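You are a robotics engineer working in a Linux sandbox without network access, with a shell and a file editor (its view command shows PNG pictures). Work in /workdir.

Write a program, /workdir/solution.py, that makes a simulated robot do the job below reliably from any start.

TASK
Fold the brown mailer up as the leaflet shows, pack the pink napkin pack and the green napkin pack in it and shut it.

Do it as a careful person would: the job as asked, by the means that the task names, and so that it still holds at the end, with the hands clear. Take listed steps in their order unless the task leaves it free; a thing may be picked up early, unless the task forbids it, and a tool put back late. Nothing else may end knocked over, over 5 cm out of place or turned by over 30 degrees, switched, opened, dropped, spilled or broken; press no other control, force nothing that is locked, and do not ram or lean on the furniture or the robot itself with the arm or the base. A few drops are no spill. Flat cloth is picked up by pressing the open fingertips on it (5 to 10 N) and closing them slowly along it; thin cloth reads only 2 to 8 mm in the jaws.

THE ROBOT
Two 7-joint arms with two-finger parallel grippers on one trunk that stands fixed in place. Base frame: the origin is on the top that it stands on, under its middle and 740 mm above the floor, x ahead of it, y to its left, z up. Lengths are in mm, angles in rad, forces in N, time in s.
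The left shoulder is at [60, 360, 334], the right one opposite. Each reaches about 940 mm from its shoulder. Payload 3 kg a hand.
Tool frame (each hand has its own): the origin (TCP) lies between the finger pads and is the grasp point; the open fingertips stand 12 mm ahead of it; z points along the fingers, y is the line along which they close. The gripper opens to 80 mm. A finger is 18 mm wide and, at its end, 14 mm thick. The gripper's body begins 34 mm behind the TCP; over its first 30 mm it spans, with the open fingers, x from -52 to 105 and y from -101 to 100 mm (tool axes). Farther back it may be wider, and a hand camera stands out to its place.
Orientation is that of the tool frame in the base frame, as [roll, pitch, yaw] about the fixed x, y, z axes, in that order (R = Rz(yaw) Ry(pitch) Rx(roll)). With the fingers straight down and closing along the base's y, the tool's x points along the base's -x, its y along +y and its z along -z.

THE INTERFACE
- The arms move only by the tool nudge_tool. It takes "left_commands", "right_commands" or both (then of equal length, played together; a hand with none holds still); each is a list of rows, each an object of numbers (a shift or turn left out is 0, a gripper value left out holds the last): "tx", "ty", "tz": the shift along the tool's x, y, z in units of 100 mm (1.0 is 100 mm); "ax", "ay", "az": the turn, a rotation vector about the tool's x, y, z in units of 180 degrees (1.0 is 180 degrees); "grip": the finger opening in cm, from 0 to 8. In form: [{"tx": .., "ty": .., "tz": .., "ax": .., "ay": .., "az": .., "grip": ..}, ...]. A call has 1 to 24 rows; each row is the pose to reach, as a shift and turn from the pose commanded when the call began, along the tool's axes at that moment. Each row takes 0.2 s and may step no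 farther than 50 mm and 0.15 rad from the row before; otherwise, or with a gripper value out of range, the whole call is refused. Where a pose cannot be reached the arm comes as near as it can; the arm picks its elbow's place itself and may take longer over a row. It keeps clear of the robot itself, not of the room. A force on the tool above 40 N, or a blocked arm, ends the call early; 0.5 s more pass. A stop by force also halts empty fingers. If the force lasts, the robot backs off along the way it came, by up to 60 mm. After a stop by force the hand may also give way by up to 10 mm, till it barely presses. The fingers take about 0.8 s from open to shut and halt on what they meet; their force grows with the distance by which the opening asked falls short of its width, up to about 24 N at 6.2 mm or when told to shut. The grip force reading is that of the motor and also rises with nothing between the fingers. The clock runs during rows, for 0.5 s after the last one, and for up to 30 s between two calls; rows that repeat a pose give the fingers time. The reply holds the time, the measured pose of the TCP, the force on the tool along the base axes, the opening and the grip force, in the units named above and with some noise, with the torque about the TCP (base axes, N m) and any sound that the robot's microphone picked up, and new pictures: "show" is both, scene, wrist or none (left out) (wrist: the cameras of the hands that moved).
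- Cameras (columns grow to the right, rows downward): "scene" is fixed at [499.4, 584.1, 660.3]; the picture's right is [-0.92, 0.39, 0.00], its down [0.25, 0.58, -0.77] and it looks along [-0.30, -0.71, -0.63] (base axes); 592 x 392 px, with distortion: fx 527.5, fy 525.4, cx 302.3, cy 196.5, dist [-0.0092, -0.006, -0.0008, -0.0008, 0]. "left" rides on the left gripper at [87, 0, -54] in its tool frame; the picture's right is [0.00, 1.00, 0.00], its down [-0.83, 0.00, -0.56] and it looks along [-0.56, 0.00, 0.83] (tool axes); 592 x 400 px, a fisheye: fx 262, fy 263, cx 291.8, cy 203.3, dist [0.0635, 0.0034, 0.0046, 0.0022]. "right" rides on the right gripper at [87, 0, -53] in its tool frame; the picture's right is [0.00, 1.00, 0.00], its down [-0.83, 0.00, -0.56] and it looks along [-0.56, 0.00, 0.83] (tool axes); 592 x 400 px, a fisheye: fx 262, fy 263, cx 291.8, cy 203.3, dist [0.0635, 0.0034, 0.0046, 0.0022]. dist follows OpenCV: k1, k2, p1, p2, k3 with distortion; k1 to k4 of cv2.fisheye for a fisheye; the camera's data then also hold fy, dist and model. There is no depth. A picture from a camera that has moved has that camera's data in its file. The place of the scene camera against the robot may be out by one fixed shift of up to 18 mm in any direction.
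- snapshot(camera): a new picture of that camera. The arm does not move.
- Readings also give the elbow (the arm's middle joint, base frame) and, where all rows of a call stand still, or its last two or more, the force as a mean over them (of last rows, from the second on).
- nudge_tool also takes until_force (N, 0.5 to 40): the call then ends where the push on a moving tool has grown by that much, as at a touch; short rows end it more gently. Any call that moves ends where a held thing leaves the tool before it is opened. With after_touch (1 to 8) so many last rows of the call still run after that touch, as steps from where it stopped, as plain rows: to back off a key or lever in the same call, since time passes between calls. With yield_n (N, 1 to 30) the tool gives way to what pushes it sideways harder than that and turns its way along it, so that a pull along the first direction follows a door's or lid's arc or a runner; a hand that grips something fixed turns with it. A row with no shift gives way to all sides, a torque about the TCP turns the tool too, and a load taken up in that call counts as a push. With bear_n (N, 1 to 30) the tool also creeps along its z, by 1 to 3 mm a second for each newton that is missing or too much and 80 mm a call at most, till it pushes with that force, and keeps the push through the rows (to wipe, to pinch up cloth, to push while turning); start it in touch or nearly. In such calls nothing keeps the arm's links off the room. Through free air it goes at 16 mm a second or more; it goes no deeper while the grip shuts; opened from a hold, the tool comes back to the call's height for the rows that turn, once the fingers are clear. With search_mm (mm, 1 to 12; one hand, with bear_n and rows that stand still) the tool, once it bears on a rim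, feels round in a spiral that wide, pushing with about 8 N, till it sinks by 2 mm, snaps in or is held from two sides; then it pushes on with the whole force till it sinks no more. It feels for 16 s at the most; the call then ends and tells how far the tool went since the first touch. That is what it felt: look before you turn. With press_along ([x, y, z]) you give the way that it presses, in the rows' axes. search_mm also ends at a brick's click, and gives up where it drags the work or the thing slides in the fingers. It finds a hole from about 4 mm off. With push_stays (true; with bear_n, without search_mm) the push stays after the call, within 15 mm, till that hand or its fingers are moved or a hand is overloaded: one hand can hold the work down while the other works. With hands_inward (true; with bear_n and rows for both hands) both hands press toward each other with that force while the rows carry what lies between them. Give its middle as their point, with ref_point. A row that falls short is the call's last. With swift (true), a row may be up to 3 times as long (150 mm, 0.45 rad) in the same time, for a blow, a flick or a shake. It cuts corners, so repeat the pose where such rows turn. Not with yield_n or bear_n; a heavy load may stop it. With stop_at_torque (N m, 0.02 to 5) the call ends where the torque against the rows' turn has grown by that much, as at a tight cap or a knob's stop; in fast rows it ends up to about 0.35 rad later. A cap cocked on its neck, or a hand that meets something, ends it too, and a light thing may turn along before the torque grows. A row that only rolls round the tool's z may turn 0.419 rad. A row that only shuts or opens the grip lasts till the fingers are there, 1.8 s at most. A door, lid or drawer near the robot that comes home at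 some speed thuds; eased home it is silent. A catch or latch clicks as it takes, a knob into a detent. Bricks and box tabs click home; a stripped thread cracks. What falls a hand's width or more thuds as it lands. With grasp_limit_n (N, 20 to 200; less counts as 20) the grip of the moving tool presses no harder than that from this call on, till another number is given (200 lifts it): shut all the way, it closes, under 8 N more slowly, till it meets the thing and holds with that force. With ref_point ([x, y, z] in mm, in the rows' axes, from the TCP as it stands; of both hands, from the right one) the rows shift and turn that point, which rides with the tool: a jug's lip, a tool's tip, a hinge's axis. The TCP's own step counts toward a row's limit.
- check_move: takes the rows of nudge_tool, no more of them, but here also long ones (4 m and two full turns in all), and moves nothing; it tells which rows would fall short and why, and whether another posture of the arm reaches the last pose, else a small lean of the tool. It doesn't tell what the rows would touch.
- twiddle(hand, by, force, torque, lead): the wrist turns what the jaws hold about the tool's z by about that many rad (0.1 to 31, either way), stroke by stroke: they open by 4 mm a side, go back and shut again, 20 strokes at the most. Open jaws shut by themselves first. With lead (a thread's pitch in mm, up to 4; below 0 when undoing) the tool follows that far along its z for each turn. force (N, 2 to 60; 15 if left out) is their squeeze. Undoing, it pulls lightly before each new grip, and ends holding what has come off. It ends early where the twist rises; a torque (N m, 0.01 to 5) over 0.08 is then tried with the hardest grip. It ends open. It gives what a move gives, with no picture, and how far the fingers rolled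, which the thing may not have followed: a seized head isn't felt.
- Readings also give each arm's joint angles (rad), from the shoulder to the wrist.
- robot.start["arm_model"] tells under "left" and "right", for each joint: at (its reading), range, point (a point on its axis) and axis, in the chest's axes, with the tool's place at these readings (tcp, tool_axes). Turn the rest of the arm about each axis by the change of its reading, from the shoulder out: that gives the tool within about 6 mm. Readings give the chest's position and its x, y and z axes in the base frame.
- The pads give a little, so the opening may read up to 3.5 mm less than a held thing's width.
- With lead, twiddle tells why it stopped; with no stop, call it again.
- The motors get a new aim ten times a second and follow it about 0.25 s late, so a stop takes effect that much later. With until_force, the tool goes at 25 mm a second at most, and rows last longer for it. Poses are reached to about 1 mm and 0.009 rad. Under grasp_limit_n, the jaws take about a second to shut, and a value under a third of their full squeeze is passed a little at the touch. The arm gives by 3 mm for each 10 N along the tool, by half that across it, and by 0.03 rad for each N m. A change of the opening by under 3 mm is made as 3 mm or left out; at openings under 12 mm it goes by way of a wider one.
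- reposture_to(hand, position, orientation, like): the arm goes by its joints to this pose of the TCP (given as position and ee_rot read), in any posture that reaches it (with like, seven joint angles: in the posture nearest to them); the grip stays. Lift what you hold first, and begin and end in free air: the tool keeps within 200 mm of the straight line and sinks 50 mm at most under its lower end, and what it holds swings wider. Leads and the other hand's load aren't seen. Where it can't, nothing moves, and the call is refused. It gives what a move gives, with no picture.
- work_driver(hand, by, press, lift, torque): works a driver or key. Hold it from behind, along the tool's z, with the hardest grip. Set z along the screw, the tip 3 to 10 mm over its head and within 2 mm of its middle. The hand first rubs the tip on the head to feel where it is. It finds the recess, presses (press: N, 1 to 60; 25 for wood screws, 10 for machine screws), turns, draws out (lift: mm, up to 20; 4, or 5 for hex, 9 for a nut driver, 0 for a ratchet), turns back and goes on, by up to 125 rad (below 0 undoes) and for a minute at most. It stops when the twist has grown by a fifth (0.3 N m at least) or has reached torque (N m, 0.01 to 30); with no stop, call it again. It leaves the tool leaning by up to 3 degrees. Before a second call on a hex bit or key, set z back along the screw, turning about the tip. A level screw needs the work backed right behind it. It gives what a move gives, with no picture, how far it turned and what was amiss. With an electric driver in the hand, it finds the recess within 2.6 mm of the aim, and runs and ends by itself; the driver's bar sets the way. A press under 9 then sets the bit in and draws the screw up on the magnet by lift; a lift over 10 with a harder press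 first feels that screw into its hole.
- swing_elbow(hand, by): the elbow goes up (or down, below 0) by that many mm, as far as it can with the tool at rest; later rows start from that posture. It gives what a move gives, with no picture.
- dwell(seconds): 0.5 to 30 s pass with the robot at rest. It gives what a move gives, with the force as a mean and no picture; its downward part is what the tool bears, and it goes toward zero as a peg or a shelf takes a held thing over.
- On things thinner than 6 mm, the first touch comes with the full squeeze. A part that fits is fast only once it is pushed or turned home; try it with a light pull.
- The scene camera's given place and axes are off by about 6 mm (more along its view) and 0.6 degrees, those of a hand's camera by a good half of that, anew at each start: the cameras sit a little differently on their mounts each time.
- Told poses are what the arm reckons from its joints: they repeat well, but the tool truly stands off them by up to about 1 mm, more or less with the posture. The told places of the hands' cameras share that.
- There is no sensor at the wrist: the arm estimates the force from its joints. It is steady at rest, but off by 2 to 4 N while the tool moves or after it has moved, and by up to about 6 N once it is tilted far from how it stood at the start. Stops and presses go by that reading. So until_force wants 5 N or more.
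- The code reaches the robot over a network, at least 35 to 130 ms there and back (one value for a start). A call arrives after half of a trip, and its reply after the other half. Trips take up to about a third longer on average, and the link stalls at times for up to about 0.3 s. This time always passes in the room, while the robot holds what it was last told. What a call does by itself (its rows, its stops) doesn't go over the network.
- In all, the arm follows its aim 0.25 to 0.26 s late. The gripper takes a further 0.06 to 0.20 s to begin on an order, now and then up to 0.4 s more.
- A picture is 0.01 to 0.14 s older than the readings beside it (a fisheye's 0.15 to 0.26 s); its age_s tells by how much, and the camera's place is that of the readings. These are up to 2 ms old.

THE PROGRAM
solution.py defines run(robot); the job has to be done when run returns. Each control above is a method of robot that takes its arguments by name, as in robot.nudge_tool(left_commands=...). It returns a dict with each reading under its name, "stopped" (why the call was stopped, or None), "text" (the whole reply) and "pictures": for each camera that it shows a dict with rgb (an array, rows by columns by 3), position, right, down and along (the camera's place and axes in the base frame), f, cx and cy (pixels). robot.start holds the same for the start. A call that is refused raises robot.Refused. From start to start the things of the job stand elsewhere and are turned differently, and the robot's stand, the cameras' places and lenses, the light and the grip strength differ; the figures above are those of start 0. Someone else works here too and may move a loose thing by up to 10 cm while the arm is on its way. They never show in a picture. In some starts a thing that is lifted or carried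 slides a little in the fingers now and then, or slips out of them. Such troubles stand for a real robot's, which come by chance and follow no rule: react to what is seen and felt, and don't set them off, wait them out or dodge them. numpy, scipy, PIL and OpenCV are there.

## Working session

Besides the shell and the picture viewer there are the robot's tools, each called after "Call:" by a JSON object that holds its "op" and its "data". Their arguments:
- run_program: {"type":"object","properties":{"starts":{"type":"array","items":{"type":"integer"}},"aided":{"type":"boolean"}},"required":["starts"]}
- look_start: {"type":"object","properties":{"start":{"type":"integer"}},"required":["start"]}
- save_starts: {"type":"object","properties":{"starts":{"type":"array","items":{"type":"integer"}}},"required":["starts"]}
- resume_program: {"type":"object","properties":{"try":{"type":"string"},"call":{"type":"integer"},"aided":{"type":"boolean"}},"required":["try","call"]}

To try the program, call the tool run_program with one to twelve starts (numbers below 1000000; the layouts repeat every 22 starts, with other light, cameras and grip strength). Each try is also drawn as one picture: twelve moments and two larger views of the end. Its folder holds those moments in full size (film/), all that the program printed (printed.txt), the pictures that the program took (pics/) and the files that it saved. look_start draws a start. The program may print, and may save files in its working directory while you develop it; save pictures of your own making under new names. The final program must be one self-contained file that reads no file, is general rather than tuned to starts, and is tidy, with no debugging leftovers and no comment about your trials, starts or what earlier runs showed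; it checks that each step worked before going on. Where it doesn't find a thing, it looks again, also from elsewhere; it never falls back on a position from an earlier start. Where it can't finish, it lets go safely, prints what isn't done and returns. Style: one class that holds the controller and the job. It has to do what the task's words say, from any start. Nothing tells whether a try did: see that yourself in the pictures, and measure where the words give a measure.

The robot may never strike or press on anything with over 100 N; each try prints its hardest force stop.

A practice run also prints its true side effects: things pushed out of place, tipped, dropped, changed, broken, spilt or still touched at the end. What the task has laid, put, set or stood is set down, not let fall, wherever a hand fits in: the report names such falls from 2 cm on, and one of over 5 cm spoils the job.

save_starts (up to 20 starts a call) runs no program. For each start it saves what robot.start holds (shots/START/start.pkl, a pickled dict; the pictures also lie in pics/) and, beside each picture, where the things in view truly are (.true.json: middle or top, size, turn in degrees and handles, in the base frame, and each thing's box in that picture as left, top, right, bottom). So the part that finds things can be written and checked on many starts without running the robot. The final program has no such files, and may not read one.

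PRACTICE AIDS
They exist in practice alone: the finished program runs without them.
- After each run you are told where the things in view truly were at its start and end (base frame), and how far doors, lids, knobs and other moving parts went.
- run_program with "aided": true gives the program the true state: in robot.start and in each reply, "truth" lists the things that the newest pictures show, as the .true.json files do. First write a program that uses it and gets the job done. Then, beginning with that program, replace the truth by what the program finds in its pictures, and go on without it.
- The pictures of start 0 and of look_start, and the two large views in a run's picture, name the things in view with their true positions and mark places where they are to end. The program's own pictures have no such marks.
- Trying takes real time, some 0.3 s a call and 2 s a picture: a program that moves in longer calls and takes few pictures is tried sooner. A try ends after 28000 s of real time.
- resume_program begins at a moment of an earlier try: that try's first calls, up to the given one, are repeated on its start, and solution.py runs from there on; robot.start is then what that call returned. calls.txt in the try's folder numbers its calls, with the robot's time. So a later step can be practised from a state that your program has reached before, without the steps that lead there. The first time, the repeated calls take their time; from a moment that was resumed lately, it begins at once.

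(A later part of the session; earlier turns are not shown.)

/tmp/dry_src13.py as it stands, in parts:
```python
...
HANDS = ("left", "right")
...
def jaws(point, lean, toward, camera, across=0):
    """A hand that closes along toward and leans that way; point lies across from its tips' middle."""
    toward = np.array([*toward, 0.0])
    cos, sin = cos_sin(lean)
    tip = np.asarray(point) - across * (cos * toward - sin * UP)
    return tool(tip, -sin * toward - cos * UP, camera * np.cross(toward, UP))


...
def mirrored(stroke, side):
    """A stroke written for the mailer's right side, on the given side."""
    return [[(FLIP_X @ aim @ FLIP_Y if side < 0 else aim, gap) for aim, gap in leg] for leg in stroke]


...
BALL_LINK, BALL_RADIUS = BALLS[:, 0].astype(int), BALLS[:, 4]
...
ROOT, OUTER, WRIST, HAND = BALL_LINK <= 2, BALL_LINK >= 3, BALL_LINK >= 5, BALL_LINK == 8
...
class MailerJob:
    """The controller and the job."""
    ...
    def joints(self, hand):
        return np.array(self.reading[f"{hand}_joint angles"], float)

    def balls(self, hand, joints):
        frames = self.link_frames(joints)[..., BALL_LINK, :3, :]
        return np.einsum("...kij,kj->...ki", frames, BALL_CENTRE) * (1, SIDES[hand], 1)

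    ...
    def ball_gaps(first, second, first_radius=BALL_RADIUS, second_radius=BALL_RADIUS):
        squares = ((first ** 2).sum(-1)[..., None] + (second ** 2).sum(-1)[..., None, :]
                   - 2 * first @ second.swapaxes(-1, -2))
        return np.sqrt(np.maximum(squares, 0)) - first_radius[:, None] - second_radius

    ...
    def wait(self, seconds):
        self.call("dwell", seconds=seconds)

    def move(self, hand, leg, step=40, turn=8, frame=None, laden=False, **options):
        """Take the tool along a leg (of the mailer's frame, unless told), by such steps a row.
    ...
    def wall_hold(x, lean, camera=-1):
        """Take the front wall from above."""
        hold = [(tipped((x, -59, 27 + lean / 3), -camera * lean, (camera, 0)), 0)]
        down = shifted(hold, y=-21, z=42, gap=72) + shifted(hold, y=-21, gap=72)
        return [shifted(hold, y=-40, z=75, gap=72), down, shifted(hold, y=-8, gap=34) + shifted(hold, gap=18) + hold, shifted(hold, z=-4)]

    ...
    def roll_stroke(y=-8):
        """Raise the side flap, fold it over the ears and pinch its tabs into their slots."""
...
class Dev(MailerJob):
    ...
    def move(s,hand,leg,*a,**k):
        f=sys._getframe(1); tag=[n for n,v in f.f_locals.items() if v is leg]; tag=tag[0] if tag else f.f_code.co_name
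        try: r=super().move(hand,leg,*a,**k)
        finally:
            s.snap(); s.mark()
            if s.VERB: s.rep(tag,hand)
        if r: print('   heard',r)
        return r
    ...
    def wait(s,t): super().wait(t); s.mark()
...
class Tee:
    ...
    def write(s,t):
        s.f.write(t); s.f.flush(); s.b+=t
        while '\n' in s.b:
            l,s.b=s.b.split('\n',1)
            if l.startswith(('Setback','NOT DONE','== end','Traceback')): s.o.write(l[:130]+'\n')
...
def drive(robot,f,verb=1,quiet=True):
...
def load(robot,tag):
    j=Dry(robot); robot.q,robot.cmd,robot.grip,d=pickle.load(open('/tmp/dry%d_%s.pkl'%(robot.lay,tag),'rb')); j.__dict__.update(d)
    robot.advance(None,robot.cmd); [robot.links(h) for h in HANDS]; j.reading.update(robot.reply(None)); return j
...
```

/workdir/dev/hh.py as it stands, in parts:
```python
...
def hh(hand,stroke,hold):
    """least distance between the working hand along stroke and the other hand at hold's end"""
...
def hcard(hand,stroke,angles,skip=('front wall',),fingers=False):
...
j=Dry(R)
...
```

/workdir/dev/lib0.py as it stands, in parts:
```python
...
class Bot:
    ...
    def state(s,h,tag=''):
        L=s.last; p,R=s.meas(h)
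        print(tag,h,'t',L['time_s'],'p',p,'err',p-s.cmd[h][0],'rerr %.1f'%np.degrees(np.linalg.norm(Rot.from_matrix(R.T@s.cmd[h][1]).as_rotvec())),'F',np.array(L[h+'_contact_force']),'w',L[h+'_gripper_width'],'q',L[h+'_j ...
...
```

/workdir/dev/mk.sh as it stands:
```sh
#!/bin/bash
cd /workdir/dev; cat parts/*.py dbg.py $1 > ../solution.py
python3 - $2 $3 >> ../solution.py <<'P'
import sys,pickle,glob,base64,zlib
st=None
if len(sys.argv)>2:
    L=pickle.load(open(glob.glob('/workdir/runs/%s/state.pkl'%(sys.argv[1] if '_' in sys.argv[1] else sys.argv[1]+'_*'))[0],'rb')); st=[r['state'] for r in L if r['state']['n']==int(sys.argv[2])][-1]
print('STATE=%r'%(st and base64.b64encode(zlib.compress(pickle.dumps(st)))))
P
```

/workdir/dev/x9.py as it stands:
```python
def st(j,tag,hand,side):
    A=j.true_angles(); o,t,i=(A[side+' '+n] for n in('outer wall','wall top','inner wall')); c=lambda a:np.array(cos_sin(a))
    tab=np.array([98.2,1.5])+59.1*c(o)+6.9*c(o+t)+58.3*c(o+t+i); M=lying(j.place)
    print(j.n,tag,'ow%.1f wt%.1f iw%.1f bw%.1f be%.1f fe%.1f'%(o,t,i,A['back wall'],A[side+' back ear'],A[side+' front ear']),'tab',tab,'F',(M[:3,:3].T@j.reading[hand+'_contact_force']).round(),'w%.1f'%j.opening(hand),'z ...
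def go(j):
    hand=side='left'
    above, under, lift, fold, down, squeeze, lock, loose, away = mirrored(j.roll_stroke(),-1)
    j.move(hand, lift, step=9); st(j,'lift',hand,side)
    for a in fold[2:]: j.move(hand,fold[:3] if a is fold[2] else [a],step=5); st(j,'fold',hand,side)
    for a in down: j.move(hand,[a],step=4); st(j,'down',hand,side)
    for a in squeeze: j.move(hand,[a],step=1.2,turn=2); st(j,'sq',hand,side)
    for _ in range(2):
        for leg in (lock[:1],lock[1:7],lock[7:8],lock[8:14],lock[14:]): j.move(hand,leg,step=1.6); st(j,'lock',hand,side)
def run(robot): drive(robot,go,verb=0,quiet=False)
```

```bash
cd /workdir/dev; python3 - <<'E'
s=open('x9.py').read()
s=s[:s.index('def go(j)')]+'''def go(j):
    hand=side='left'
    above, under, lift, fold, down, squeeze, lock, loose, away = mirrored(j.roll_stroke(),-1)
    def pinch(gap,z,ask): return mirrored([[(jaws((99.9,-8,z),0,(1,0),1,gap/2),ask)]],-1)[0]
    j.move(hand, lift, step=9); j.move(hand,fold,step=5); j.move(hand,down,step=4); j.move(hand,squeeze,step=1.2,turn=2); st(j,'sq',hand,side)
    j.move(hand,pinch(9.5,21,7)*5,step=1.6); st(j,'pinch',hand,side)
    for z in (18,16,14,12,10): j.move(hand,pinch(9.5,z,7),step=1.); st(j,'lock%d'%z,hand,side)
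def run(robot): drive(robot,go,verb=0,quiet=False)
'''
open('x9.py','w').write(s)
E
./mk.sh x9.py 048_start49 393
```

```text
(no output)
```

Call:
{"op": "resume_program", "data": {"try": "048_start49", "call": 393, "aided": true}}

```text
start 49: the program ran to its end; ended at 822 s after 12 calls; force stops 0; side effects: mailer front is still touched; mailer left side is still touched; mailer left inner is still touched; mailer left roll is still touched; picture: runs/050_start49/film.png
truly, at the start (base frame, mm): brown mailer middle [220.0, 10.0, 2.0], turned 105.0 degrees; pink napkin pack middle [277.0, -331.0, 8.0], turned 103.0 degrees; brown mailer inside top [216.0, 9.0, 3.0], turned 105.0 degrees; green napkin pack middle [250.0, 300.0, 8.0], turned 82.0 degrees; brown mailer right front ear middle [273.0, 150.0, 2.0], turned to -0.0 degrees (shut 90.0, open 0.0); brown mailer front wall middle [305.0, 33.0, 2.0], turned to 0.0 degrees (shut 90.0, open 0.0); brown mailer left front ear middle [335.0, -84.0, 2.0], turned to -0.0 degrees (shut 90.0, open 0.0); brown mailer right outer wall middle [187.0, 134.0, 2.0], turned to -0.0 degrees (shut 90.0, open 0.0); brown mailer left inner wall middle [270.0, -177.0, 2.0], turned to 0.0 degrees (shut 90.0, open 0.0); brown mailer right wall top middle [179.0, 166.0, 2.0], turned to 0.0 degrees (shut 90.0, open 0.0); brown mailer right inner wall middle [170.0, 197.0, 2.0], turned to 0.0 degrees (shut 90.0, open 0.0); brown mailer left wall top middle [261.0, -145.0, 2.0], turned to 0.0 degrees (shut 90.0, open 0.0)
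truly, at the end (base frame, mm): brown mailer middle [288.0, -2.0, 2.0], turned -141.0 degrees; brown mailer inside top [291.0, -5.0, 3.0], turned -141.0 degrees; green napkin pack middle [306.0, 548.0, 8.0], turned 110.0 degrees; brown mailer left outer wall middle [365.0, 60.0, 31.0], turned to 90.0 degrees (shut 90.0, open 0.0); brown mailer left inner wall middle [360.0, 56.0, 34.0], turned to 109.1 degrees (shut 90.0, open 0.0); brown mailer left front ear middle [341.0, 84.0, 30.0], turned to 89.6 degrees (shut 90.0, open 0.0); brown mailer left wall top middle [362.0, 58.0, 62.0], turned to 71.0 degrees (shut 90.0, open 0.0); brown mailer right front ear middle [192.0, -37.0, 30.0], turned to 85.6 degrees (shut 90.0, open 0.0); brown mailer left back ear middle [385.0, 30.0, 33.0], turned to 89.6 degrees (shut 90.0, open 0.0); brown mailer front wall middle [251.0, 44.0, 31.0], turned to 89.7 degrees (shut 90.0, open 0.0); brown mailer right outer wall middle [189.0, -82.0, 2.0], turned to 0.1 degrees (shut 90.0, open 0.0); brown mailer right back ear middle [234.0, -93.0, 33.0], turned to 80.9 degrees (shut 90.0, open 0.0); brown mailer right wall top middle [163.0, -103.0, 2.0], turned to 0.1 degrees (shut 90.0, open 0.0); brown mailer back wall middle [328.0, -50.0, 31.0], turned to 83.0 degrees (shut 90.0, open 0.0); brown mailer left lid wing middle [417.0, 13.0, 119.0], turned to 0.2 degrees (shut 90.0, open 0.0); brown mailer right inner wall middle [138.0, -123.0, 2.0], turned to 0.2 degrees (shut 90.0, open 0.0)
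truly, parts that move: brown mailer right front ear turns from 90 (shut) to 0 (open) degrees: -0 at the start, -0 to 85.7 on the way, 85.6 at the end; brown mailer front wall turns from 90 (shut) to 0 (open) degrees: 0 at the start, 0 to 89.9 on the way, 89.7 at the end; brown mailer left front ear turns from 90 (shut) to 0 (open) degrees: -0 at the start, -0 to 89.8 on the way, 89.6 at the end; brown mailer right outer wall turns from 90 (shut) to 0 (open) degrees: -0 at the start, -0 to 0.1 on the way, 0.1 at the end; brown mailer left inner wall turns from 90 (shut) to 0 (open) degrees: 0 at the start, 0 to 115.4 on the way, 109.1 at the end; brown mailer right wall top turns from 90 (shut) to 0 (open) degrees: 0 at the start, 0 to 0.1 on the way, 0.1 at the end; brown mailer right inner wall turns from 90 (shut) to 0 (open) degrees: 0 at the start, 0 to 0.3 on the way, 0.2 at the end; brown mailer left wall top turns from 90 (shut) to 0 (open) degrees: 0 at the start, 0 to 76.1 on the way, 71 at the end
state at 393 [1, 4]
399 sq ow89.9 wt63.5 iw112.4 bw82.4 be89.7 fe89.6 tab [87.9  5.5] F [ 1. -1.  2.] w11.8 z24.3 
400 pinch ow90.2 wt64.4 iw115.4 bw82.5 be89.8 fe89.8 tab [91.8  5.3] F [ 1. -2.  8.] w9.2 z23.9 
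401 lock18 ow90.2 wt65.0 iw114.8 bw82.6 be89.8 fe89.7 tab [91.7  5.2] F [ 2. -3. 17.] w9.2 z23.5 
402 lock16 ow90.2 wt66.0 iw113.9 bw82.6 be89.7 fe89.7 tab [91.8  5.1] F [ 2. -3. 19.] w9.2 z22.1 
403 lock14 ow90.1 wt67.9 iw112.1 bw82.8 be89.6 fe89.6 tab [91.8  4.9] F [ 2. -3. 18.] w9.2 z20.2 
404 lock12 ow90.0 wt69.8 iw110.2 bw83.0 be89.6 fe89.6 tab [91.7  4.7] F [ 1. -3. 18.] w9.3 z18.4 
405 lock10 ow90.0 wt71.0 iw109.1 bw83.0 be89.6 fe89.6 tab [91.8  4.5] F [ 2. -0. 19.] w9.2 z18.0 
== end: call 405 t822 cpu1
```

```bash
cd /workdir/dev; python3 - <<'E'
s=open('x9.py').read()
s=s[:s.index('def go(j)')]+'''def go(j):
    hand=side='left'
    above, under, lift, fold, down, squeeze, lock, loose, away = mirrored(j.roll_stroke(),-1)
    def pinch(gap,z,ask=None): return mirrored([[(jaws((99.9,-8,z),0,(1,0),1,gap/2),gap if ask is None else ask)]],-1)[0]
    j.move(hand, lift, step=9); j.move(hand,fold,step=5); j.move(hand,down,step=4); j.move(hand,squeeze[:3],step=1.2,turn=2); st(j,'sq',hand,side)
    for z in (15,12): j.move(hand,pinch(18,z),step=1.6); st(j,'press%d'%z,hand,side)
    j.wait(2); st(j,'wait',hand,side)
    for g,a in ((15,15),(12,12),(9.5,7),(9.5,0),(12,12),(16,16)): j.move(hand,pinch(g,12,a)*4,step=1.); st(j,'pinch%d'%a,hand,side)
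def run(robot): drive(robot,go,verb=0,quiet=False)
'''
open('x9.py','w').write(s)
E
./mk.sh x9.py 048_start49 393
```

```text
(no output)
```

Call:
{"op": "resume_program", "data": {"try": "048_start49", "call": 393, "aided": true}}

```text
start 49: the program ran to its end; ended at 828 s after 14 calls; force stops 0; side effects: mailer front is still touched; mailer left roll is still touched; picture: runs/051_start49/film.png
truly, at the start (base frame, mm): brown mailer middle [220.0, 10.0, 2.0], turned 105.0 degrees; pink napkin pack middle [277.0, -331.0, 8.0], turned 103.0 degrees; brown mailer inside top [216.0, 9.0, 3.0], turned 105.0 degrees; green napkin pack middle [250.0, 300.0, 8.0], turned 82.0 degrees; brown mailer right front ear middle [273.0, 150.0, 2.0], turned to -0.0 degrees (shut 90.0, open 0.0); brown mailer front wall middle [305.0, 33.0, 2.0], turned to 0.0 degrees (shut 90.0, open 0.0); brown mailer left front ear middle [335.0, -84.0, 2.0], turned to -0.0 degrees (shut 90.0, open 0.0); brown mailer right outer wall middle [187.0, 134.0, 2.0], turned to -0.0 degrees (shut 90.0, open 0.0); brown mailer left inner wall middle [270.0, -177.0, 2.0], turned to 0.0 degrees (shut 90.0, open 0.0); brown mailer right wall top middle [179.0, 166.0, 2.0], turned to 0.0 degrees (shut 90.0, open 0.0); brown mailer right inner wall middle [170.0, 197.0, 2.0], turned to 0.0 degrees (shut 90.0, open 0.0); brown mailer left wall top middle [261.0, -145.0, 2.0], turned to 0.0 degrees (shut 90.0, open 0.0)
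truly, at the end (base frame, mm): brown mailer middle [288.0, -2.0, 2.0], turned -141.0 degrees; brown mailer inside top [290.0, -5.0, 3.0], turned -141.0 degrees; green napkin pack middle [306.0, 548.0, 8.0], turned 110.0 degrees; brown mailer left inner wall middle [358.0, 55.0, 32.0], turned to 97.0 degrees (shut 90.0, open 0.0); brown mailer left outer wall middle [364.0, 60.0, 31.0], turned to 90.5 degrees (shut 90.0, open 0.0); brown mailer left front ear middle [341.0, 83.0, 30.0], turned to 90.1 degrees (shut 90.0, open 0.0); brown mailer left wall top middle [361.0, 57.0, 61.0], turned to 82.2 degrees (shut 90.0, open 0.0); brown mailer right front ear middle [191.0, -37.0, 30.0], turned to 85.6 degrees (shut 90.0, open 0.0); brown mailer left back ear middle [383.0, 31.0, 31.0], turned to 90.1 degrees (shut 90.0, open 0.0); brown mailer front wall middle [250.0, 44.0, 31.0], turned to 89.7 degrees (shut 90.0, open 0.0); brown mailer right outer wall middle [188.0, -82.0, 2.0], turned to 0.1 degrees (shut 90.0, open 0.0); brown mailer right back ear middle [232.0, -91.0, 31.0], turned to 80.9 degrees (shut 90.0, open 0.0); brown mailer right wall top middle [162.0, -103.0, 2.0], turned to 0.1 degrees (shut 90.0, open 0.0); brown mailer left lid wing middle [411.0, 18.0, 119.0], turned to 0.2 degrees (shut 90.0, open 0.0); brown mailer back wall middle [326.0, -49.0, 31.0], turned to 86.7 degrees (shut 90.0, open 0.0); brown mailer right inner wall middle [137.0, -123.0, 2.0], turned to 0.2 degrees (shut 90.0, open 0.0)
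truly, parts that move: brown mailer right front ear turns from 90 (shut) to 0 (open) degrees: -0 at the start, -0 to 85.7 on the way, 85.6 at the end; brown mailer front wall turns from 90 (shut) to 0 (open) degrees: 0 at the start, 0 to 89.8 on the way, 89.7 at the end; brown mailer left front ear turns from 90 (shut) to 0 (open) degrees: -0 at the start, -0 to 90.1 on the way, 90.1 at the end; brown mailer right outer wall turns from 90 (shut) to 0 (open) degrees: -0 at the start, -0 to 0.1 on the way, 0.1 at the end; brown mailer left inner wall turns from 90 (shut) to 0 (open) degrees: 0 at the start, 0 to 109.7 on the way, 97 at the end; brown mailer right wall top turns from 90 (shut) to 0 (open) degrees: 0 at the start, 0 to 0.1 on the way, 0.1 at the end; brown mailer right inner wall turns from 90 (shut) to 0 (open) degrees: 0 at the start, 0 to 0.3 on the way, 0.2 at the end; brown mailer left wall top turns from 90 (shut) to 0 (open) degrees: 0 at the start, 0 to 82.2 on the way, 82.2 at the end
state at 393 [1, 4]
398 sq ow90.0 wt61.9 iw106.2 bw81.7 be90.6 fe89.6 tab [80.1  6.8] F [-2.  1. -0.] w17.6 z24.1 
399 press15 ow89.3 wt64.5 iw105.5 bw81.9 be89.4 fe89.5 tab [81.9  6.4] F [-0.  1.  8.] w17.2 z18.4 
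400 press12 ow89.2 wt69.1 iw101.1 bw82.2 be89.4 fe89.5 tab [81.9  5.8] F [-0. -3. 16.] w17.6 z17.9 
401 wait ow89.1 wt73.2 iw97.0 bw82.6 be89.4 fe89.5 tab [81.7  5.4] F [ 0. -1. 13.] w17.7 z17.5 
402 pinch15 ow89.2 wt74.0 iw97.8 bw82.8 be89.5 fe89.5 tab [83.3  5. ] F [ 2. -3. 18.] w16.2 z17.4 
403 pinch12 ow89.3 wt72.9 iw99.7 bw82.8 be89.5 fe89.5 tab [84.1  5. ] F [ 3. -3. 16.] w15.1 z17.6 
404 pinch7 ow90.0 wt70.3 iw109.7 bw83.0 be89.6 fe89.6 tab [91.7  4.6] F [ 2. -3. 16.] w9.2 z17.9 
405 pinch0 ow90.0 wt70.5 iw109.6 bw83.0 be89.6 fe89.6 tab [91.8  4.6] F [ 2. -3. 18.] w9.0 z17.9 
   heard click, click
406 pinch12 ow90.1 wt80.0 iw99.2 bw83.5 be89.7 fe89.7 tab [90.6  3.5] F [-0.  1. 14.] w12.0 z16.7 click, click
407 pinch16 ow90.5 wt82.1 iw97.1 bw86.7 be90.1 fe90.1 tab [90.5  3.2] F [-4.  2. 14.] w16.1 z16.3 click, click
== end: call 407 t828 cpu1
```

```bash
cd /workdir/dev; python3 - <<'E'
s=open('x9.py').read()
s=s[:s.index('def go(j)')]+'''def go(j):
    hand=side='left'
    above, under, lift, fold, down, squeeze, lock, loose, away = mirrored(j.roll_stroke(),-1)
    def pinch(gap,z,ask=None): return mirrored([[(jaws((99.9,-8,z),0,(1,0),1,gap/2),gap if ask is None else ask)]],-1)[0]
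    j.move(hand, lift, step=9); j.move(hand,fold,step=5); j.move(hand,down,step=4); j.move(hand,squeeze[:3],step=1.2,turn=2); st(j,'sq',hand,side)
    j.move(hand,pinch(18,10),step=1.6); st(j,'press',hand,side)
    for _ in range(2): j.wait(2); st(j,'wait',hand,side)
    j.move(hand,pinch(9.5,10,7.5)*4,step=1.); st(j,'pinch',hand,side)
    for _ in range(3): j.wait(2); st(j,'wait',hand,side)
    for g,a in ((12,12),(16,16)): j.move(hand,pinch(g,10,a)*4,step=1.); st(j,'pinch%d'%a,hand,side)
    for _ in range(2): j.wait(2); st(j,'wait',hand,side)
    j.move(hand,loose,step=5); j.wait(5); st(j,'loose',hand,side)
def run(robot): drive(robot,go,verb=0,quiet=False)
'''
open('x9.py','w').write(s)
E
./mk.sh x9.py 048_start49 393
```

```text
(no output)
```

Call:
{"op": "resume_program", "data": {"try": "048_start49", "call": 393, "aided": true}}

```text
start 49: the program ran to its end; ended at 847 s after 18 calls; force stops 0; side effects: mailer front is still touched; mailer left inner is still touched; picture: runs/052_start49/film.png
truly, at the start (base frame, mm): brown mailer middle [220.0, 10.0, 2.0], turned 105.0 degrees; pink napkin pack middle [277.0, -331.0, 8.0], turned 103.0 degrees; brown mailer inside top [216.0, 9.0, 3.0], turned 105.0 degrees; green napkin pack middle [250.0, 300.0, 8.0], turned 82.0 degrees; brown mailer right front ear middle [273.0, 150.0, 2.0], turned to -0.0 degrees (shut 90.0, open 0.0); brown mailer front wall middle [305.0, 33.0, 2.0], turned to 0.0 degrees (shut 90.0, open 0.0); brown mailer left front ear middle [335.0, -84.0, 2.0], turned to -0.0 degrees (shut 90.0, open 0.0); brown mailer right outer wall middle [187.0, 134.0, 2.0], turned to -0.0 degrees (shut 90.0, open 0.0); brown mailer left inner wall middle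 [270.0, -177.0, 2.0], turned to 0.0 degrees (shut 90.0, open 0.0); brown mailer right wall top middle [179.0, 166.0, 2.0], turned to 0.0 degrees (shut 90.0, open 0.0); brown mailer right inner wall middle [170.0, 197.0, 2.0], turned to 0.0 degrees (shut 90.0, open 0.0); brown mailer left wall top middle [261.0, -145.0, 2.0], turned to 0.0 degrees (shut 90.0, open 0.0)
truly, at the end (base frame, mm): brown mailer middle [288.0, -1.0, 2.0], turned -141.0 degrees; brown mailer inside top [291.0, -4.0, 3.0], turned -141.0 degrees; green napkin pack middle [306.0, 548.0, 8.0], turned 110.0 degrees; brown mailer left outer wall middle [365.0, 62.0, 31.0], turned to 88.2 degrees (shut 90.0, open 0.0); brown mailer left inner wall middle [351.0, 50.0, 38.0], turned to 94.1 degrees (shut 90.0, open 0.0); brown mailer left front ear middle [341.0, 85.0, 30.0], turned to 89.4 degrees (shut 90.0, open 0.0); brown mailer left wall top middle [363.0, 60.0, 63.0], turned to 60.8 degrees (shut 90.0, open 0.0); brown mailer right front ear middle [192.0, -37.0, 30.0], turned to 85.6 degrees (shut 90.0, open 0.0); brown mailer left back ear middle [385.0, 31.0, 33.0], turned to 89.2 degrees (shut 90.0, open 0.0); brown mailer front wall middle [251.0, 45.0, 31.0], turned to 89.8 degrees (shut 90.0, open 0.0); brown mailer right outer wall middle [189.0, -82.0, 2.0], turned to 0.5 degrees (shut 90.0, open 0.0); brown mailer right back ear middle [235.0, -92.0, 33.0], turned to 80.9 degrees (shut 90.0, open 0.0); brown mailer right wall top middle [163.0, -103.0, 2.0], turned to 0.1 degrees (shut 90.0, open 0.0); brown mailer left lid wing middle [416.0, 13.0, 119.0], turned to 0.2 degrees (shut 90.0, open 0.0); brown mailer back wall middle [328.0, -50.0, 31.0], turned to 82.9 degrees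 (shut 90.0, open 0.0); brown mailer right inner wall middle [138.0, -123.0, 3.0], turned to 0.2 degrees (shut 90.0, open 0.0)
truly, parts that move: brown mailer right front ear turns from 90 (shut) to 0 (open) degrees: -0 at the start, -0 to 85.7 on the way, 85.6 at the end; brown mailer front wall turns from 90 (shut) to 0 (open) degrees: 0 at the start, 0 to 89.8 on the way, 89.8 at the end; brown mailer left front ear turns from 90 (shut) to 0 (open) degrees: -0 at the start, -0 to 90 on the way, 89.4 at the end; brown mailer right outer wall turns from 90 (shut) to 0 (open) degrees: -0 at the start, -0 to 0.5 on the way, 0.5 at the end; brown mailer left inner wall turns from 90 (shut) to 0 (open) degrees: 0 at the start, 0 to 109.5 on the way, 94.1 at the end; brown mailer right wall top turns from 90 (shut) to 0 (open) degrees: 0 at the start, 0 to 0.1 on the way, 0.1 at the end; brown mailer right inner wall turns from 90 (shut) to 0 (open) degrees: 0 at the start, 0 to 0.3 on the way, 0.2 at the end; brown mailer left wall top turns from 90 (shut) to 0 (open) degrees: 0 at the start, 0 to 76.1 on the way, 60.8 at the end
state at 393 [1, 4]
398 sq ow90.3 wt62.1 iw107.0 bw81.8 be91.1 fe89.8 tab [81.1  6.5] F [-2.  0. -1.] w16.6 z24.0 
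399 press ow89.2 wt73.5 iw97.8 bw82.5 be89.4 fe89.5 tab [82.8  5.1] F [-2. -6. 22.] w16.8 z17.6 
400 wait ow89.2 wt74.9 iw96.2 bw82.8 be89.5 fe89.5 tab [82.6  5. ] F [-1. -6. 24.] w16.9 z17.4 
401 wait ow89.2 wt75.0 iw96.1 bw82.9 be89.5 fe89.5 tab [82.6  5. ] F [-2. -6. 24.] w16.9 z17.4 
402 pinch ow89.3 wt73.1 iw99.6 bw82.9 be89.4 fe89.5 tab [84.2  4.9] F [ 7. -4. 18.] w14.8 z17.3 
403 wait ow89.3 wt72.4 iw100.8 bw82.9 be89.4 fe89.5 tab [84.8  5. ] F [ 5. -3. 22.] w14.4 z17.4 
404 wait ow89.4 wt71.8 iw102.1 bw82.9 be89.4 fe89.5 tab [85.5  4.9] F [ 5. -2. 17.] w13.7 z17.5 
405 wait ow89.5 wt70.7 iw104.2 bw82.9 be89.5 fe89.5 tab [86.5  4.9] F [ 4. -3. 19.] w13.0 z17.6 
406 pinch12 ow89.8 wt69.9 iw108.8 bw83.0 be89.5 fe89.6 tab [90.4  4.7] F [ 1. -2. 22.] w12.3 z17.7 
407 pinch16 ow90.4 wt69.1 iw109.5 bw83.0 be90.6 fe90.0 tab [90.3  4.7] F [-2. -2. 24.] w16.3 z17.7 
408 wait ow90.4 wt69.1 iw109.4 bw83.0 be90.1 fe90.0 tab [90.2  4.7] F [-3. -2. 24.] w16.3 z17.7 
409 wait ow90.4 wt69.1 iw109.3 bw83.0 be90.1 fe90.0 tab [90.1  4.7] F [-3. -1. 23.] w16.3 z17.8 
411 loose ow88.2 wt60.8 iw94.1 bw82.9 be89.2 fe89.4 tab [67.8 12.1] F [ 3. -1. -1.] w43.8 z23.7 
== end: call 411 t847 cpu1
```

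```bash
cd /workdir/dev; python3 - <<'E'
s=open('x9.py').read()
s=s[:s.index('def go(j)')]+'''def go(j):
    hand=side='left'
    above, under, lift, fold, down, squeeze, lock, loose, away = mirrored(j.roll_stroke(),-1)
    def pinch(gap,z,ask=None): return mirrored([[(jaws((99.9,-8,z),0,(1,0),1,gap/2),gap if ask is None else ask)]],-1)[0]
    j.move(hand, lift, step=9); j.move(hand,fold,step=5); j.move(hand,down,step=4); j.move(hand,squeeze[:3],step=1.2,turn=2); st(j,'sq',hand,side)
    j.move(hand,pinch(18,11),step=1.6); j.wait(2); st(j,'press',hand,side)
    j.move(hand,pinch(18,16),step=1.6); st(j,'ease',hand,side)
    j.move(hand,pinch(9.5,16,7.5)*6,step=1.); st(j,'pinch',hand,side)
    j.move(hand,pinch(9.5,9.5,7.5),step=1.); st(j,'press',hand,side)
    for _ in range(2): j.wait(2); st(j,'wait',hand,side)
    for g,a in ((12,12),(16,16)): j.move(hand,pinch(g,10,a)*4,step=1.); st(j,'pinch%d'%a,hand,side)
    j.move(hand,loose,step=5); j.wait(5); st(j,'loose',hand,side)
def run(robot): drive(robot,go,verb=0,quiet=False)
'''
open('x9.py','w').write(s)
E
./mk.sh x9.py 048_start49 393
```

```text
(no output)
```

Call:
{"op": "resume_program", "data": {"try": "048_start49", "call": 393, "aided": true}}

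```text
start 49: the program ran to its end; ended at 841 s after 16 calls; force stops 0; side effects: mailer front is still touched; picture: runs/053_start49/film.png
truly, at the start (base frame, mm): brown mailer middle [220.0, 10.0, 2.0], turned 105.0 degrees; pink napkin pack middle [277.0, -331.0, 8.0], turned 103.0 degrees; brown mailer inside top [216.0, 9.0, 3.0], turned 105.0 degrees; green napkin pack middle [250.0, 300.0, 8.0], turned 82.0 degrees; brown mailer right front ear middle [273.0, 150.0, 2.0], turned to -0.0 degrees (shut 90.0, open 0.0); brown mailer front wall middle [305.0, 33.0, 2.0], turned to 0.0 degrees (shut 90.0, open 0.0); brown mailer left front ear middle [335.0, -84.0, 2.0], turned to -0.0 degrees (shut 90.0, open 0.0); brown mailer right outer wall middle [187.0, 134.0, 2.0], turned to -0.0 degrees (shut 90.0, open 0.0); brown mailer left inner wall middle [270.0, -177.0, 2.0], turned to 0.0 degrees (shut 90.0, open 0.0); brown mailer right wall top middle [179.0, 166.0, 2.0], turned to 0.0 degrees (shut 90.0, open 0.0); brown mailer right inner wall middle [170.0, 197.0, 2.0], turned to 0.0 degrees (shut 90.0, open 0.0); brown mailer left wall top middle [261.0, -145.0, 2.0], turned to 0.0 degrees (shut 90.0, open 0.0)
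truly, at the end (base frame, mm): brown mailer middle [288.0, -1.0, 2.0], turned -141.0 degrees; brown mailer inside top [290.0, -4.0, 3.0], turned -141.0 degrees; green napkin pack middle [306.0, 548.0, 8.0], turned 110.0 degrees; brown mailer left outer wall middle [364.0, 61.0, 32.0], turned to 89.5 degrees (shut 90.0, open 0.0); brown mailer left inner wall middle [359.0, 56.0, 32.0], turned to 91.6 degrees (shut 90.0, open 0.0); brown mailer left front ear middle [341.0, 84.0, 30.0], turned to 89.5 degrees (shut 90.0, open 0.0); brown mailer left wall top middle [362.0, 59.0, 61.0], turned to 87.7 degrees (shut 90.0, open 0.0); brown mailer right front ear middle [192.0, -37.0, 30.0], turned to 85.6 degrees (shut 90.0, open 0.0); brown mailer left back ear middle [383.0, 33.0, 31.0], turned to 89.5 degrees (shut 90.0, open 0.0); brown mailer front wall middle [250.0, 44.0, 31.0], turned to 90.1 degrees (shut 90.0, open 0.0); brown mailer right outer wall middle [188.0, -82.0, 2.0], turned to 0.1 degrees (shut 90.0, open 0.0); brown mailer right back ear middle [232.0, -90.0, 31.0], turned to 80.9 degrees (shut 90.0, open 0.0); brown mailer left lid wing middle [409.0, 21.0, 119.0], turned to 0.2 degrees (shut 90.0, open 0.0); brown mailer right wall top middle [163.0, -103.0, 2.0], turned to 0.1 degrees (shut 90.0, open 0.0); brown mailer back wall middle [326.0, -48.0, 31.0], turned to 88.0 degrees (shut 90.0, open 0.0); brown mailer right inner wall middle [138.0, -123.0, 2.0], turned to 0.2 degrees (shut 90.0, open 0.0)
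truly, parts that move: brown mailer right front ear turns from 90 (shut) to 0 (open) degrees: -0 at the start, -0 to 85.7 on the way, 85.6 at the end; brown mailer front wall turns from 90 (shut) to 0 (open) degrees: 0 at the start, 0 to 90.1 on the way, 90.1 at the end; brown mailer left front ear turns from 90 (shut) to 0 (open) degrees: -0 at the start, -0 to 89.8 on the way, 89.5 at the end; brown mailer right outer wall turns from 90 (shut) to 0 (open) degrees: -0 at the start, -0 to 0.1 on the way, 0.1 at the end; brown mailer left inner wall turns from 90 (shut) to 0 (open) degrees: 0 at the start, 0 to 110.4 on the way, 91.6 at the end; brown mailer right wall top turns from 90 (shut) to 0 (open) degrees: 0 at the start, 0 to 0.1 on the way, 0.1 at the end; brown mailer right inner wall turns from 90 (shut) to 0 (open) degrees: 0 at the start, 0 to 0.3 on the way, 0.2 at the end; brown mailer left wall top turns from 90 (shut) to 0 (open) degrees: 0 at the start, 0 to 88.9 on the way, 87.7 at the end
state at 393 [1, 4]
398 sq ow89.3 wt60.9 iw106.5 bw82.0 be89.4 fe89.5 tab [79.5  7.3] F [ 2.  1. -0.] w18.1 z23.9 
400 press ow89.1 wt75.7 iw95.0 bw82.9 be89.4 fe89.5 tab [82.1  5. ] F [ 2. -3. 20.] w18.1 z17.2 
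401 ease ow89.1 wt75.6 iw95.0 bw82.9 be89.5 fe89.5 tab [82.   5.1] F [ 1. -1.  7.] w18.0 z17.3 
402 pinch ow90.0 wt69.7 iw110.4 bw83.0 be89.6 fe89.6 tab [91.8  4.7] F [5. 0. 5.] w9.2 z18.0 
403 press ow90.0 wt70.4 iw109.7 bw83.0 be89.6 fe89.6 tab [91.8  4.6] F [ 5. -6. 28.] w9.2 z17.9 
404 wait ow89.9 wt72.2 iw108.0 bw83.1 be89.6 fe89.6 tab [91.8  4.4] F [ 5. -6. 29.] w9.2 z17.7 
405 wait ow89.9 wt73.5 iw106.7 bw83.2 be89.5 fe89.6 tab [91.8  4.3] F [ 6. -6. 28.] w9.2 z17.5 
   heard click, click
406 pinch12 ow89.6 wt88.2 iw92.2 bw87.6 be89.5 fe89.5 tab [91.7  2.6] F [ 2. -4. 19.] w12.2 z15.8 click, click
407 pinch16 ow90.3 wt88.9 iw91.5 bw87.9 be89.8 fe89.8 tab [91.7  2.4] F [ 1. -4. 19.] w16.2 z15.6 click, click
409 loose ow89.5 wt87.7 iw91.6 bw88.0 be89.5 fe89.5 tab [90.6  2.6] F [ 0. -0. -1.] w44.2 z23.5 click, click
== end: call 409 t841 cpu1
```

```bash
cd /workdir/dev; cat hh.py; cat dl.py; sed -n 1,60p geo.py; sed -n '/prepared right side right \[317.4/,/^40[3-9]/p' ../runs/048_start48/log.txt | cut -c1-220
```

```text
from dl import *
R=Mock(0,warn=6); m,d=R.m,R.d
def sethand(h,T,g):
    d.joint(h).qpos=[*T[:3,3]/1000,*quat(T[:3,:3])]
    for k in (1,-1): d.joint(f'{h}_f{k}').qpos=g/2000
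    F=fk(h,R.q[h]); L=T@np.linalg.inv(F[8])@F[7]; k=m.body(f'{h}_l7').mocapid[0]; d.mocap_pos[k]=L[:3,3]/1000; d.mocap_quat[k]=quat(L[:3,:3])
G={h:[i for i in range(m.ngeom) if m.geom(i).name.startswith(h+'_') and ('_l' not in m.geom(i).name[4:] or '_l7' in m.geom(i).name)] for h in HANDS}
def dist(A,B):
    best=(60,'')
    for a in A:
        for b in B:
            if np.linalg.norm(d.geom_xpos[a]-d.geom_xpos[b])-m.geom_rbound[a]-m.geom_rbound[b]>.06: continue
            x=mujoco.mj_geomDistance(m,d,a,b,.06,None)*1000
            if x<best[0] and x!=0: best=(round(x),m.geom(a).name+'|'+m.geom(b).name)
    return best
def hh(hand,stroke,hold):
    """least distance between the working hand along stroke and the other hand at hold's end"""
    sethand(OTHER[hand],hold[-1][-1][0],3); best=(60,''); last=stroke[0][0][0]
    for li,leg in enumerate(stroke):
        for aim,g in leg:
            for T in between(last,aim,8,4):
                sethand(hand,T,g); mujoco.mj_kinematics(m,d); best=min(best,(*dist(G['left'],G['right']),li))
            last=aim
    return best
def hcard(hand,stroke,angles,skip=('front wall',),fingers=False):
    R.put((0,0,0),{**dict.fromkeys(PANELS,0),**angles}); best=(60,''); last=stroke[0][0][0]
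    C=[m.geom(n).id for n in PAN if n not in skip]
    for li,leg in enumerate(stroke):
        for aim,g in leg:
            for T in between(last,aim,8,4):
                sethand(hand,T,g); mujoco.mj_kinematics(m,d); best=min(best,(*dist([g for g in G[hand] if fingers or '_f' not in m.geom(g).name],C),li))
            last=aim
    return best
j=Dry(R)
if __name__=='__main__':
    j.angles.update(lid=3,tuck=0)
    S={'front':j.front_ear_stroke(),'back80':j.swing_stroke(94.8,28,150,27,80),'back30':j.swing_stroke(94.8,28,150,27,30),'flap':j.wall_stroke((98.2,-8),(1,0),121,(-8,70),1),'flap-':j.wall_stroke((98.2,-8),(1,0),121,(-8,70),-1),'roll':j.roll_stroke()}
    for H in [(-70,0,-1),(-70,11,-1),(-70,22,-1),(-70,0,1),(-70,22,1),(-70,35,1)]:
        print(H,*['%s %s'%(n,hh('right',s,j.wall_hold(*H))[::2]) for n,s in S.items()])
    S={'w80':j.swing_stroke(86,112,156,10,80),'w40':j.swing_stroke(86,112,156,10,40),'kink+':j.kink_stroke(1),'kink-':j.kink_stroke(-1)}
    box={'front wall':90,'back wall':90,'lid':3,**{f'{s} {n}':90 for s in SIDES for n in('outer wall','wall top','inner wall','front ear','back ear','wing')}}
    for H in [(-5,22,-1),(-45,0,-1),(-45,22,-1),(-5,22,1),(-20,12,1),(-45,0,1),(-45,22,1),(-60,0,1),(-60,22,1)]:
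        print(H,*['%s %s'%(n,hh('right',s,j.wall_hold(*H))[::2]) for n,s in S.items()],'card',hcard('left',j.wall_hold(*H),box))
import sys,glob,time,numpy as np,pickle
from dry import *
src=''.join(open(f).read() for f in sorted(glob.glob('/workdir/dev/parts/*.py')))+open('/workdir/dev/dbg.py').read()+open('/workdir/dev/dryjob.py').read()
open('/tmp/dl_src.py','w').write(src); exec(compile(src,'/tmp/dl_src.py','exec'),globals())
def at(lay,tag): return load(Mock(lay,warn=6),tag)
from pl import *
UP=np.array([0,0,1.])
def cs(a): a=np.radians(a); return np.cos(a),np.sin(a)
def jaws(point,lean,toward,cam,off=0):
    "jaws close in the upright plane along toward; the hand leans that way; point lies off from the middle of the tips"
    u=np.array([*toward,0.]); c,s=cs(lean); return tool(np.asarray(point,float)-off*(c*u-s*UP),-s*u-c*UP,cam*np.cross(u,UP))
def tipped(point,lean,toward,cam=1):
    "hand leans toward, jaws close across that; camera on the low side if cam>0"
    u=np.array([*toward,0.]); c,s=cs(lean); return tool(point,-s*u-c*UP,cam*u)
def above(T,dz): T=T.copy(); T[2,3]+=dz; return T
Yv=(0,1)
def F_lift(x,cam): return [jaws((x,-26.5,3),l,Yv,cam,14+g/2) for l,g in ((0,80),(10,76),(20,75),(31,74))]
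def F_fork(x,cam):
    def on(t,r=36): c,s=cs(t); return (x,-59-r*c,1.5+r*s)
    return [jaws((x,-107,10),-32,Yv,cam,-15),jaws(on(58),-32,Yv,cam)]+[jaws(on(t),t-90,Yv,cam) for t in (75,90,108,126)]
def holder(lean,x=-72): return tipped((x,-59,24),lean,(-1,0))
def f_ear():
    o=[]
    for t in (-15,30,70,110,150):
        c,s=cs(t); n=np.array([s,-c,0]); o.append(tipped(np.array([94.8+36*c,-59+36*s,32])+n*(1.5+8.75*abs(s)+14*abs(c)),11,(1,0)))
    return o
def swing(hx,r,z,lean=28):
    o=[]
    for t in (-12,25,60,90,120,148):
        c,s=cs(t); a=min(max(t,0),90); ca,sa=cs(a); rad=np.array([ca,-sa,0]); back=np.array([sa,ca,0]); n=np.array([s,c,0])
        p=np.array([hx+r*c,59-r*s,z])+1.5*n+54*back+(8*rad if t>90 else 0)
        o.append(tipped(p,lean,rad[:2]))
    return o
def roll(y=-8):
    fin=lambda x,z,l,g=0: jaws((x,y,z),l,(1,0),1,-14-g/2)
    side=lambda t,r,l: fin(98.2+r*cs(t)[0],1.3+r*cs(t)[1],l)
    return [fin(235,16,28),side(22,112,35),side(50,106,40),side(90,106,40),fin(84,104,30),fin(66,94,15),fin(47,66,0,70),jaws((92,y,24),-8,(1,0),1),jaws((95,y,24),8,(1,0),1)]
def back(x,cam,l0=35):
    o=[]
    for t,l in ((5,l0),(30,l0),(55,l0),(90,0),(115,-25),(143,-45)):
        c,s=cs(t); o.append(jaws((x,59+200*c,1.5+200*s),l,Yv,cam))
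    return o
def tuck(x,cam,L=55): return [jaws((x,59-30*cs(l)[1],175+30*cs(l)[0]),-l,Yv,cam) for l in (0,L/2,L)]
def shut(x,cam): return [jaws((x,59-100*cs(a)[1],60+100*cs(a)[0]),-l,Yv,cam) for a,l in ((0,0),(35,15),(70,35),(90,20))]
def hov(L,dz=90): return [above(L[0],dz)]+L+[above(L[-1],dz)]
LID=[(I4,(-86,57,60),(86,80,230)),(I4,(-135,57,90),(135,75,160)),(I4,(-100,-60,0),(100,60,62))]
def multi(S,hand,holds,strokes,obst=POST,inM=LID,sws=(-.7,-.35,0,.35,.7),floor=-20):
    ob=list(obst)+[(S@T,lo,hi,'arm') for T,lo,hi in inM]; W=[[sweep(hand,S,v,s,ob)[:2] for v in st for s in sws] for st in strokes]
    if not holds: return np.min([np.max([m for m,P in w],0) for w in W],0)
    best=np.full(len(S),-99.)
    for v in holds:
        for s in sws:
            mh,Ph,_=sweep(OTHER[hand],S,v,s,ob)
            for w in W:
                b=np.full(len(S),-99.)
                for m,P in w:
                    k=np.minimum(m,mh)>np.maximum(np.maximum(b,best),floor)
                    if k.any(): b[k]=np.maximum(b[k],np.minimum(m[k],apart(P[k],Ph[k][:,-1:]).min(-1)))
                mh=np.minimum(mh,b)
            best=np.maximum(best,mh)
    return best
def table(G,cols):
    A=np.unique(G[:,2]); print(' '*10+' | '.join(n.center(3*len(A)-1) for n in cols))
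    for x in np.unique(G[:,0]):
        for y in np.unique(G[:,1])[::-1]:
prepared right side right [317.4  24.6 344.9] hold [3] cpu0 gap 28
  389 glance [ 3.6 -4.6  0.1] 0.009 0.000 true [   2.6   -0.6 -358.9]
390 take_hold M+3+0+1  |l F-0,2,1 w71.6
391 close M+1+1+0 fw=90 |l F-1,1,3 w2.8
392 grip M+1+2+0 bw=79 |l F-1,1,3 w2.8
393 steadied M+0+1+0  |l F1,-2,12 w2.8 e5
397 roll M+0+1+0  |r F2,1,0 w0.0
398 lift M+0+1+0 rfe=89 rbe=89 row=87 rwt=5 riw=4 |r F2,0,0 w0.0
399 fold M+2-0+0 row=83 rwt=79 riw=15 |r F-2,-2,4 w70.1
400 down M+2-0+0 rwt=76 riw=24 |r F0,-1,1 w69.8
Setback (rolling the side walls): the right hand was stopped in row 4 (left hand): the force on the tool passed its limit at 40 N (the readings are from after the stop); the commanded pose is now the measured one.
401 let_go M+1+1+0 fw=80 |l F0,-0,0 w26.7 e3
402 rise M+1+1+0  |l F-2,1,1 w26.7 e4
403 let_go M-53+5-3 rfe=86 rbe=82 row=61 rwt=50 riw=14 |r F1,-1,2 w79.7
```

```bash
cd /workdir/dev; cat > t14.py <<'E'
from hh import *
for y in (-8,-3,2):
    s=j.roll_stroke(y)
    for H in [(-70,11,-1),(-70,16,-1),(-70,22,-1),(-78,0,-1),(-78,0,1),(-70,22,1),(-70,35,1),(-66,45,1)]:
        print(y,H,hh('right',s,j.wall_hold(*H)))
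    for bw in (78,82,88):
        A={'front wall':90,'back wall':bw,'lid':5}; print(' card',bw,hcard('right',s,A,skip=[n for n in PAN if n not in('lid','right wing','back wall','tuck')]))
box={'front wall':90,'back wall':90,'lid':3,**{f'left {n}':90 for n in('outer wall','wall top','inner wall','front ear','back ear')}}
for H in [(-70,11,-1),(-70,22,-1),(-78,0,-1),(-78,0,1),(-70,22,1),(-70,35,1),(-66,45,1)]: print(H,hcard('left',j.wall_hold(*H),box,fingers=True,skip=('front wall','base')))
E
python3 t14.py 2>&1 | tail -45
```

```text
-8 (-70, 11, -1) (9, 'left_block|right_palm', 5)
-8 (-70, 16, -1) (13, 'left_block|right_palm', 5)
-8 (-70, 22, -1) (20, 'left_block|right_palm', 5)
-8 (-78, 0, -1) (6, 'left_block|right_palm', 5)
-8 (-78, 0, 1) (6, 'left_cam|right_palm', 4)
-8 (-70, 22, 1) (6, 'left_cam|right_palm', 4)
-8 (-70, 35, 1) (11, 'left_cam|right_palm', 3)
-8 (-66, 45, 1) (23, 'left_cam|right_palm', 3)
 card 78 (26, 'right_block|lid', 6)
 card 82 (21, 'right_block|lid', 6)
 card 88 (9, 'right_block|lid', 3)
-3 (-70, 11, -1) (13, 'left_block|right_palm', 5)
-3 (-70, 16, -1) (17, 'left_block|right_palm', 5)
-3 (-70, 22, -1) (22, 'left_block|right_palm', 5)
-3 (-78, 0, -1) (9, 'left_block|right_palm', 5)
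-3 (-78, 0, 1) (11, 'left_cam|right_palm', 4)
-3 (-70, 22, 1) (11, 'left_cam|right_palm', 3)
-3 (-70, 35, 1) (17, 'left_cam|right_palm', 3)
-3 (-66, 45, 1) (26, 'left_cam|right_palm', 3)
 card 78 (21, 'right_block|lid', 6)
 card 82 (16, 'right_block|lid', 6)
 card 88 (4, 'right_block|lid', 3)
2 (-70, 11, -1) (16, 'left_block|right_palm', 5)
2 (-70, 16, -1) (-48, 'left_palm|right_palm', 3)
2 (-70, 22, -1) (26, 'left_block|right_palm', 5)
2 (-78, 0, -1) (13, 'left_block|right_palm', 5)
2 (-78, 0, 1) (16, 'left_cam|right_palm', 4)
2 (-70, 22, 1) (16, 'left_cam|right_palm', 3)
2 (-70, 35, 1) (19, 'left_cam|right_palm', 3)
2 (-66, 45, 1) (30, 'left_cam|right_palm', 3)
 card 78 (16, 'right_block|lid', 6)
 card 82 (11, 'right_block|lid', 6)
 card 88 (-1, 'right_block|lid', 3)
(-70, 11, -1) (4, 'left_f1_|left inner wall', 1)
(-70, 22, -1) (-3, 'left_f1_|left inner wall', 3)
(-78, 0, -1) (1, 'left_f1_|left inner wall', 3)
(-78, 0, 1) (1, 'left_f-1_|left inner wall', 3)
(-70, 22, 1) (-3, 'left_f-1_|left inner wall', 3)
(-70, 35, 1) (-9, 'left_f-1_|left inner wall', 3)
(-66, 45, 1) (-9, 'left_f-1_|left inner wall', 3)
```

```bash
cd /workdir/dev; cat > rs.py <<'E'
# real state: job(run, call) gives a MailerJob as it stood then
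import sys,glob,pickle,numpy as np,time
src=''.join(open(f).read() for f in sorted(glob.glob('/workdir/dev/parts/*.py'))); open('/tmp/rs_src.py','w').write(src); exec(compile(src,'/tmp/rs_src.py','exec'),globals())
np.set_printoptions(precision=1,suppress=True,linewidth=200)
_L={}
def job(run,call):
    if run not in _L: _L[run]=pickle.load(open('/workdir/runs/%s/state.pkl'%run,'rb'))
    r=[r for r in _L[run] if r['state']['n']<=call][-1]
    class R: start=r['reading']; Refused=ZeroDivisionError
    import copy
    j=MailerJob(R); j.__dict__.update(copy.deepcopy(r['state'])); j.clutter=j.clutter.astype(float); return j
E
cat > t15.py <<'E'
from rs import *
for run in ('048_start45','048_start55','048_start48','048_start44','048_start49'):
    job(run,5); out=[]
    for r in _L[run]:
        if r['state']['place'] is None: continue
        j=MailerJob.__new__(MailerJob); j.reading=r['reading']
        a,b=(j.balls(h,j.joints(h)) for h in HANDS); g=j.ball_gaps(a,b)+60*np.outer(HAND,HAND); i,k=np.unravel_index(g.argmin(),g.shape)
        if g.min()<26: out.append('%d:%.0f(%d.%d,%d.%d)'%(r['state']['n'],g.min(),BALL_LINK[i],i,BALL_LINK[k],k))
    print(run,*dict.fromkeys(out))
E
python3 t15.py; grep -h "TEXT" ../runs/048_*/log.txt | cut -c1-190
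```

```text
   TEXT 64 right hand out of reach, approached as far as the arm can: row 6 (row 6: the arm would meet the robot's body; short by 23.0 mm and 0.087 rad)
   TEXT 65 right hand out of reach, approached as far as the arm can: row 7 (row 7: joint 6 at its end (1 is at the shoulder); short by 7.0 mm and 0.0 rad)
   TEXT 417 right hand out of reach, approached as far as the arm can: row 7 (row 7: the arm would meet the other arm; short by 6.0 mm and 0.0 rad)
   TEXT 566 right hand out of reach, approached as far as the arm can: row 1 (row 1: the arm would meet the robot's body; short by 8.0 mm and 0.0 rad)
   TEXT 442 left hand out of reach, approached as far as the arm can: row 2 (row 2: joint 1 at its end (1 is at the shoulder); short by 23.0 mm and 0.0 rad)
   TEXT 195 right hand out of reach, approached as far as the arm can: row 8 (row 8: joint 4 at its end (1 is at the shoulder); short by 5.0 mm and 0.0 rad)Traceback (most recent call last):
  File "/workdir/dev/t15.py", line 4, in <module>
    for r in _L[run]:
             ^^
NameError: name '_L' is not defined
```

```bash
cd /workdir/dev; sed -i 's/_L\b/LOGS/g' rs.py t15.py; python3 t15.py
```

```text
048_start45 264:19(5.21,6.25) 265:21(5.21,6.25) 296:16(6.22,8.36) 297:16(6.22,8.36) 417:19(6.22,8.33) 418:23(7.26,8.33) 419:15(8.36,7.26) 527:13(5.16,5.19) 528:13(5.16,5.19)
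048_start55 120:22(6.25,5.21) 121:22(6.25,5.21) 206:24(5.20,6.25) 207:24(5.20,6.25) 503:24(7.26,8.33) 509:17(8.36,7.26) 510:19(8.36,6.24) 511:19(8.36,6.24) 512:19(6.24,5.21) 513:15(6.25,5.21) 647:18(5.21,6.25) 648:18(5.21,6.25)
048_start48 402:-2(8.36,5.21) 403:10(8.36,5.21)
048_start44 103:19(2.7,5.21) 104:18(2.7,5.21) 105:18(2.7,5.21) 119:19(2.7,5.21) 415:6(6.24,5.21)
048_start49 328:11(6.22,6.24) 329:11(6.22,6.24)
```

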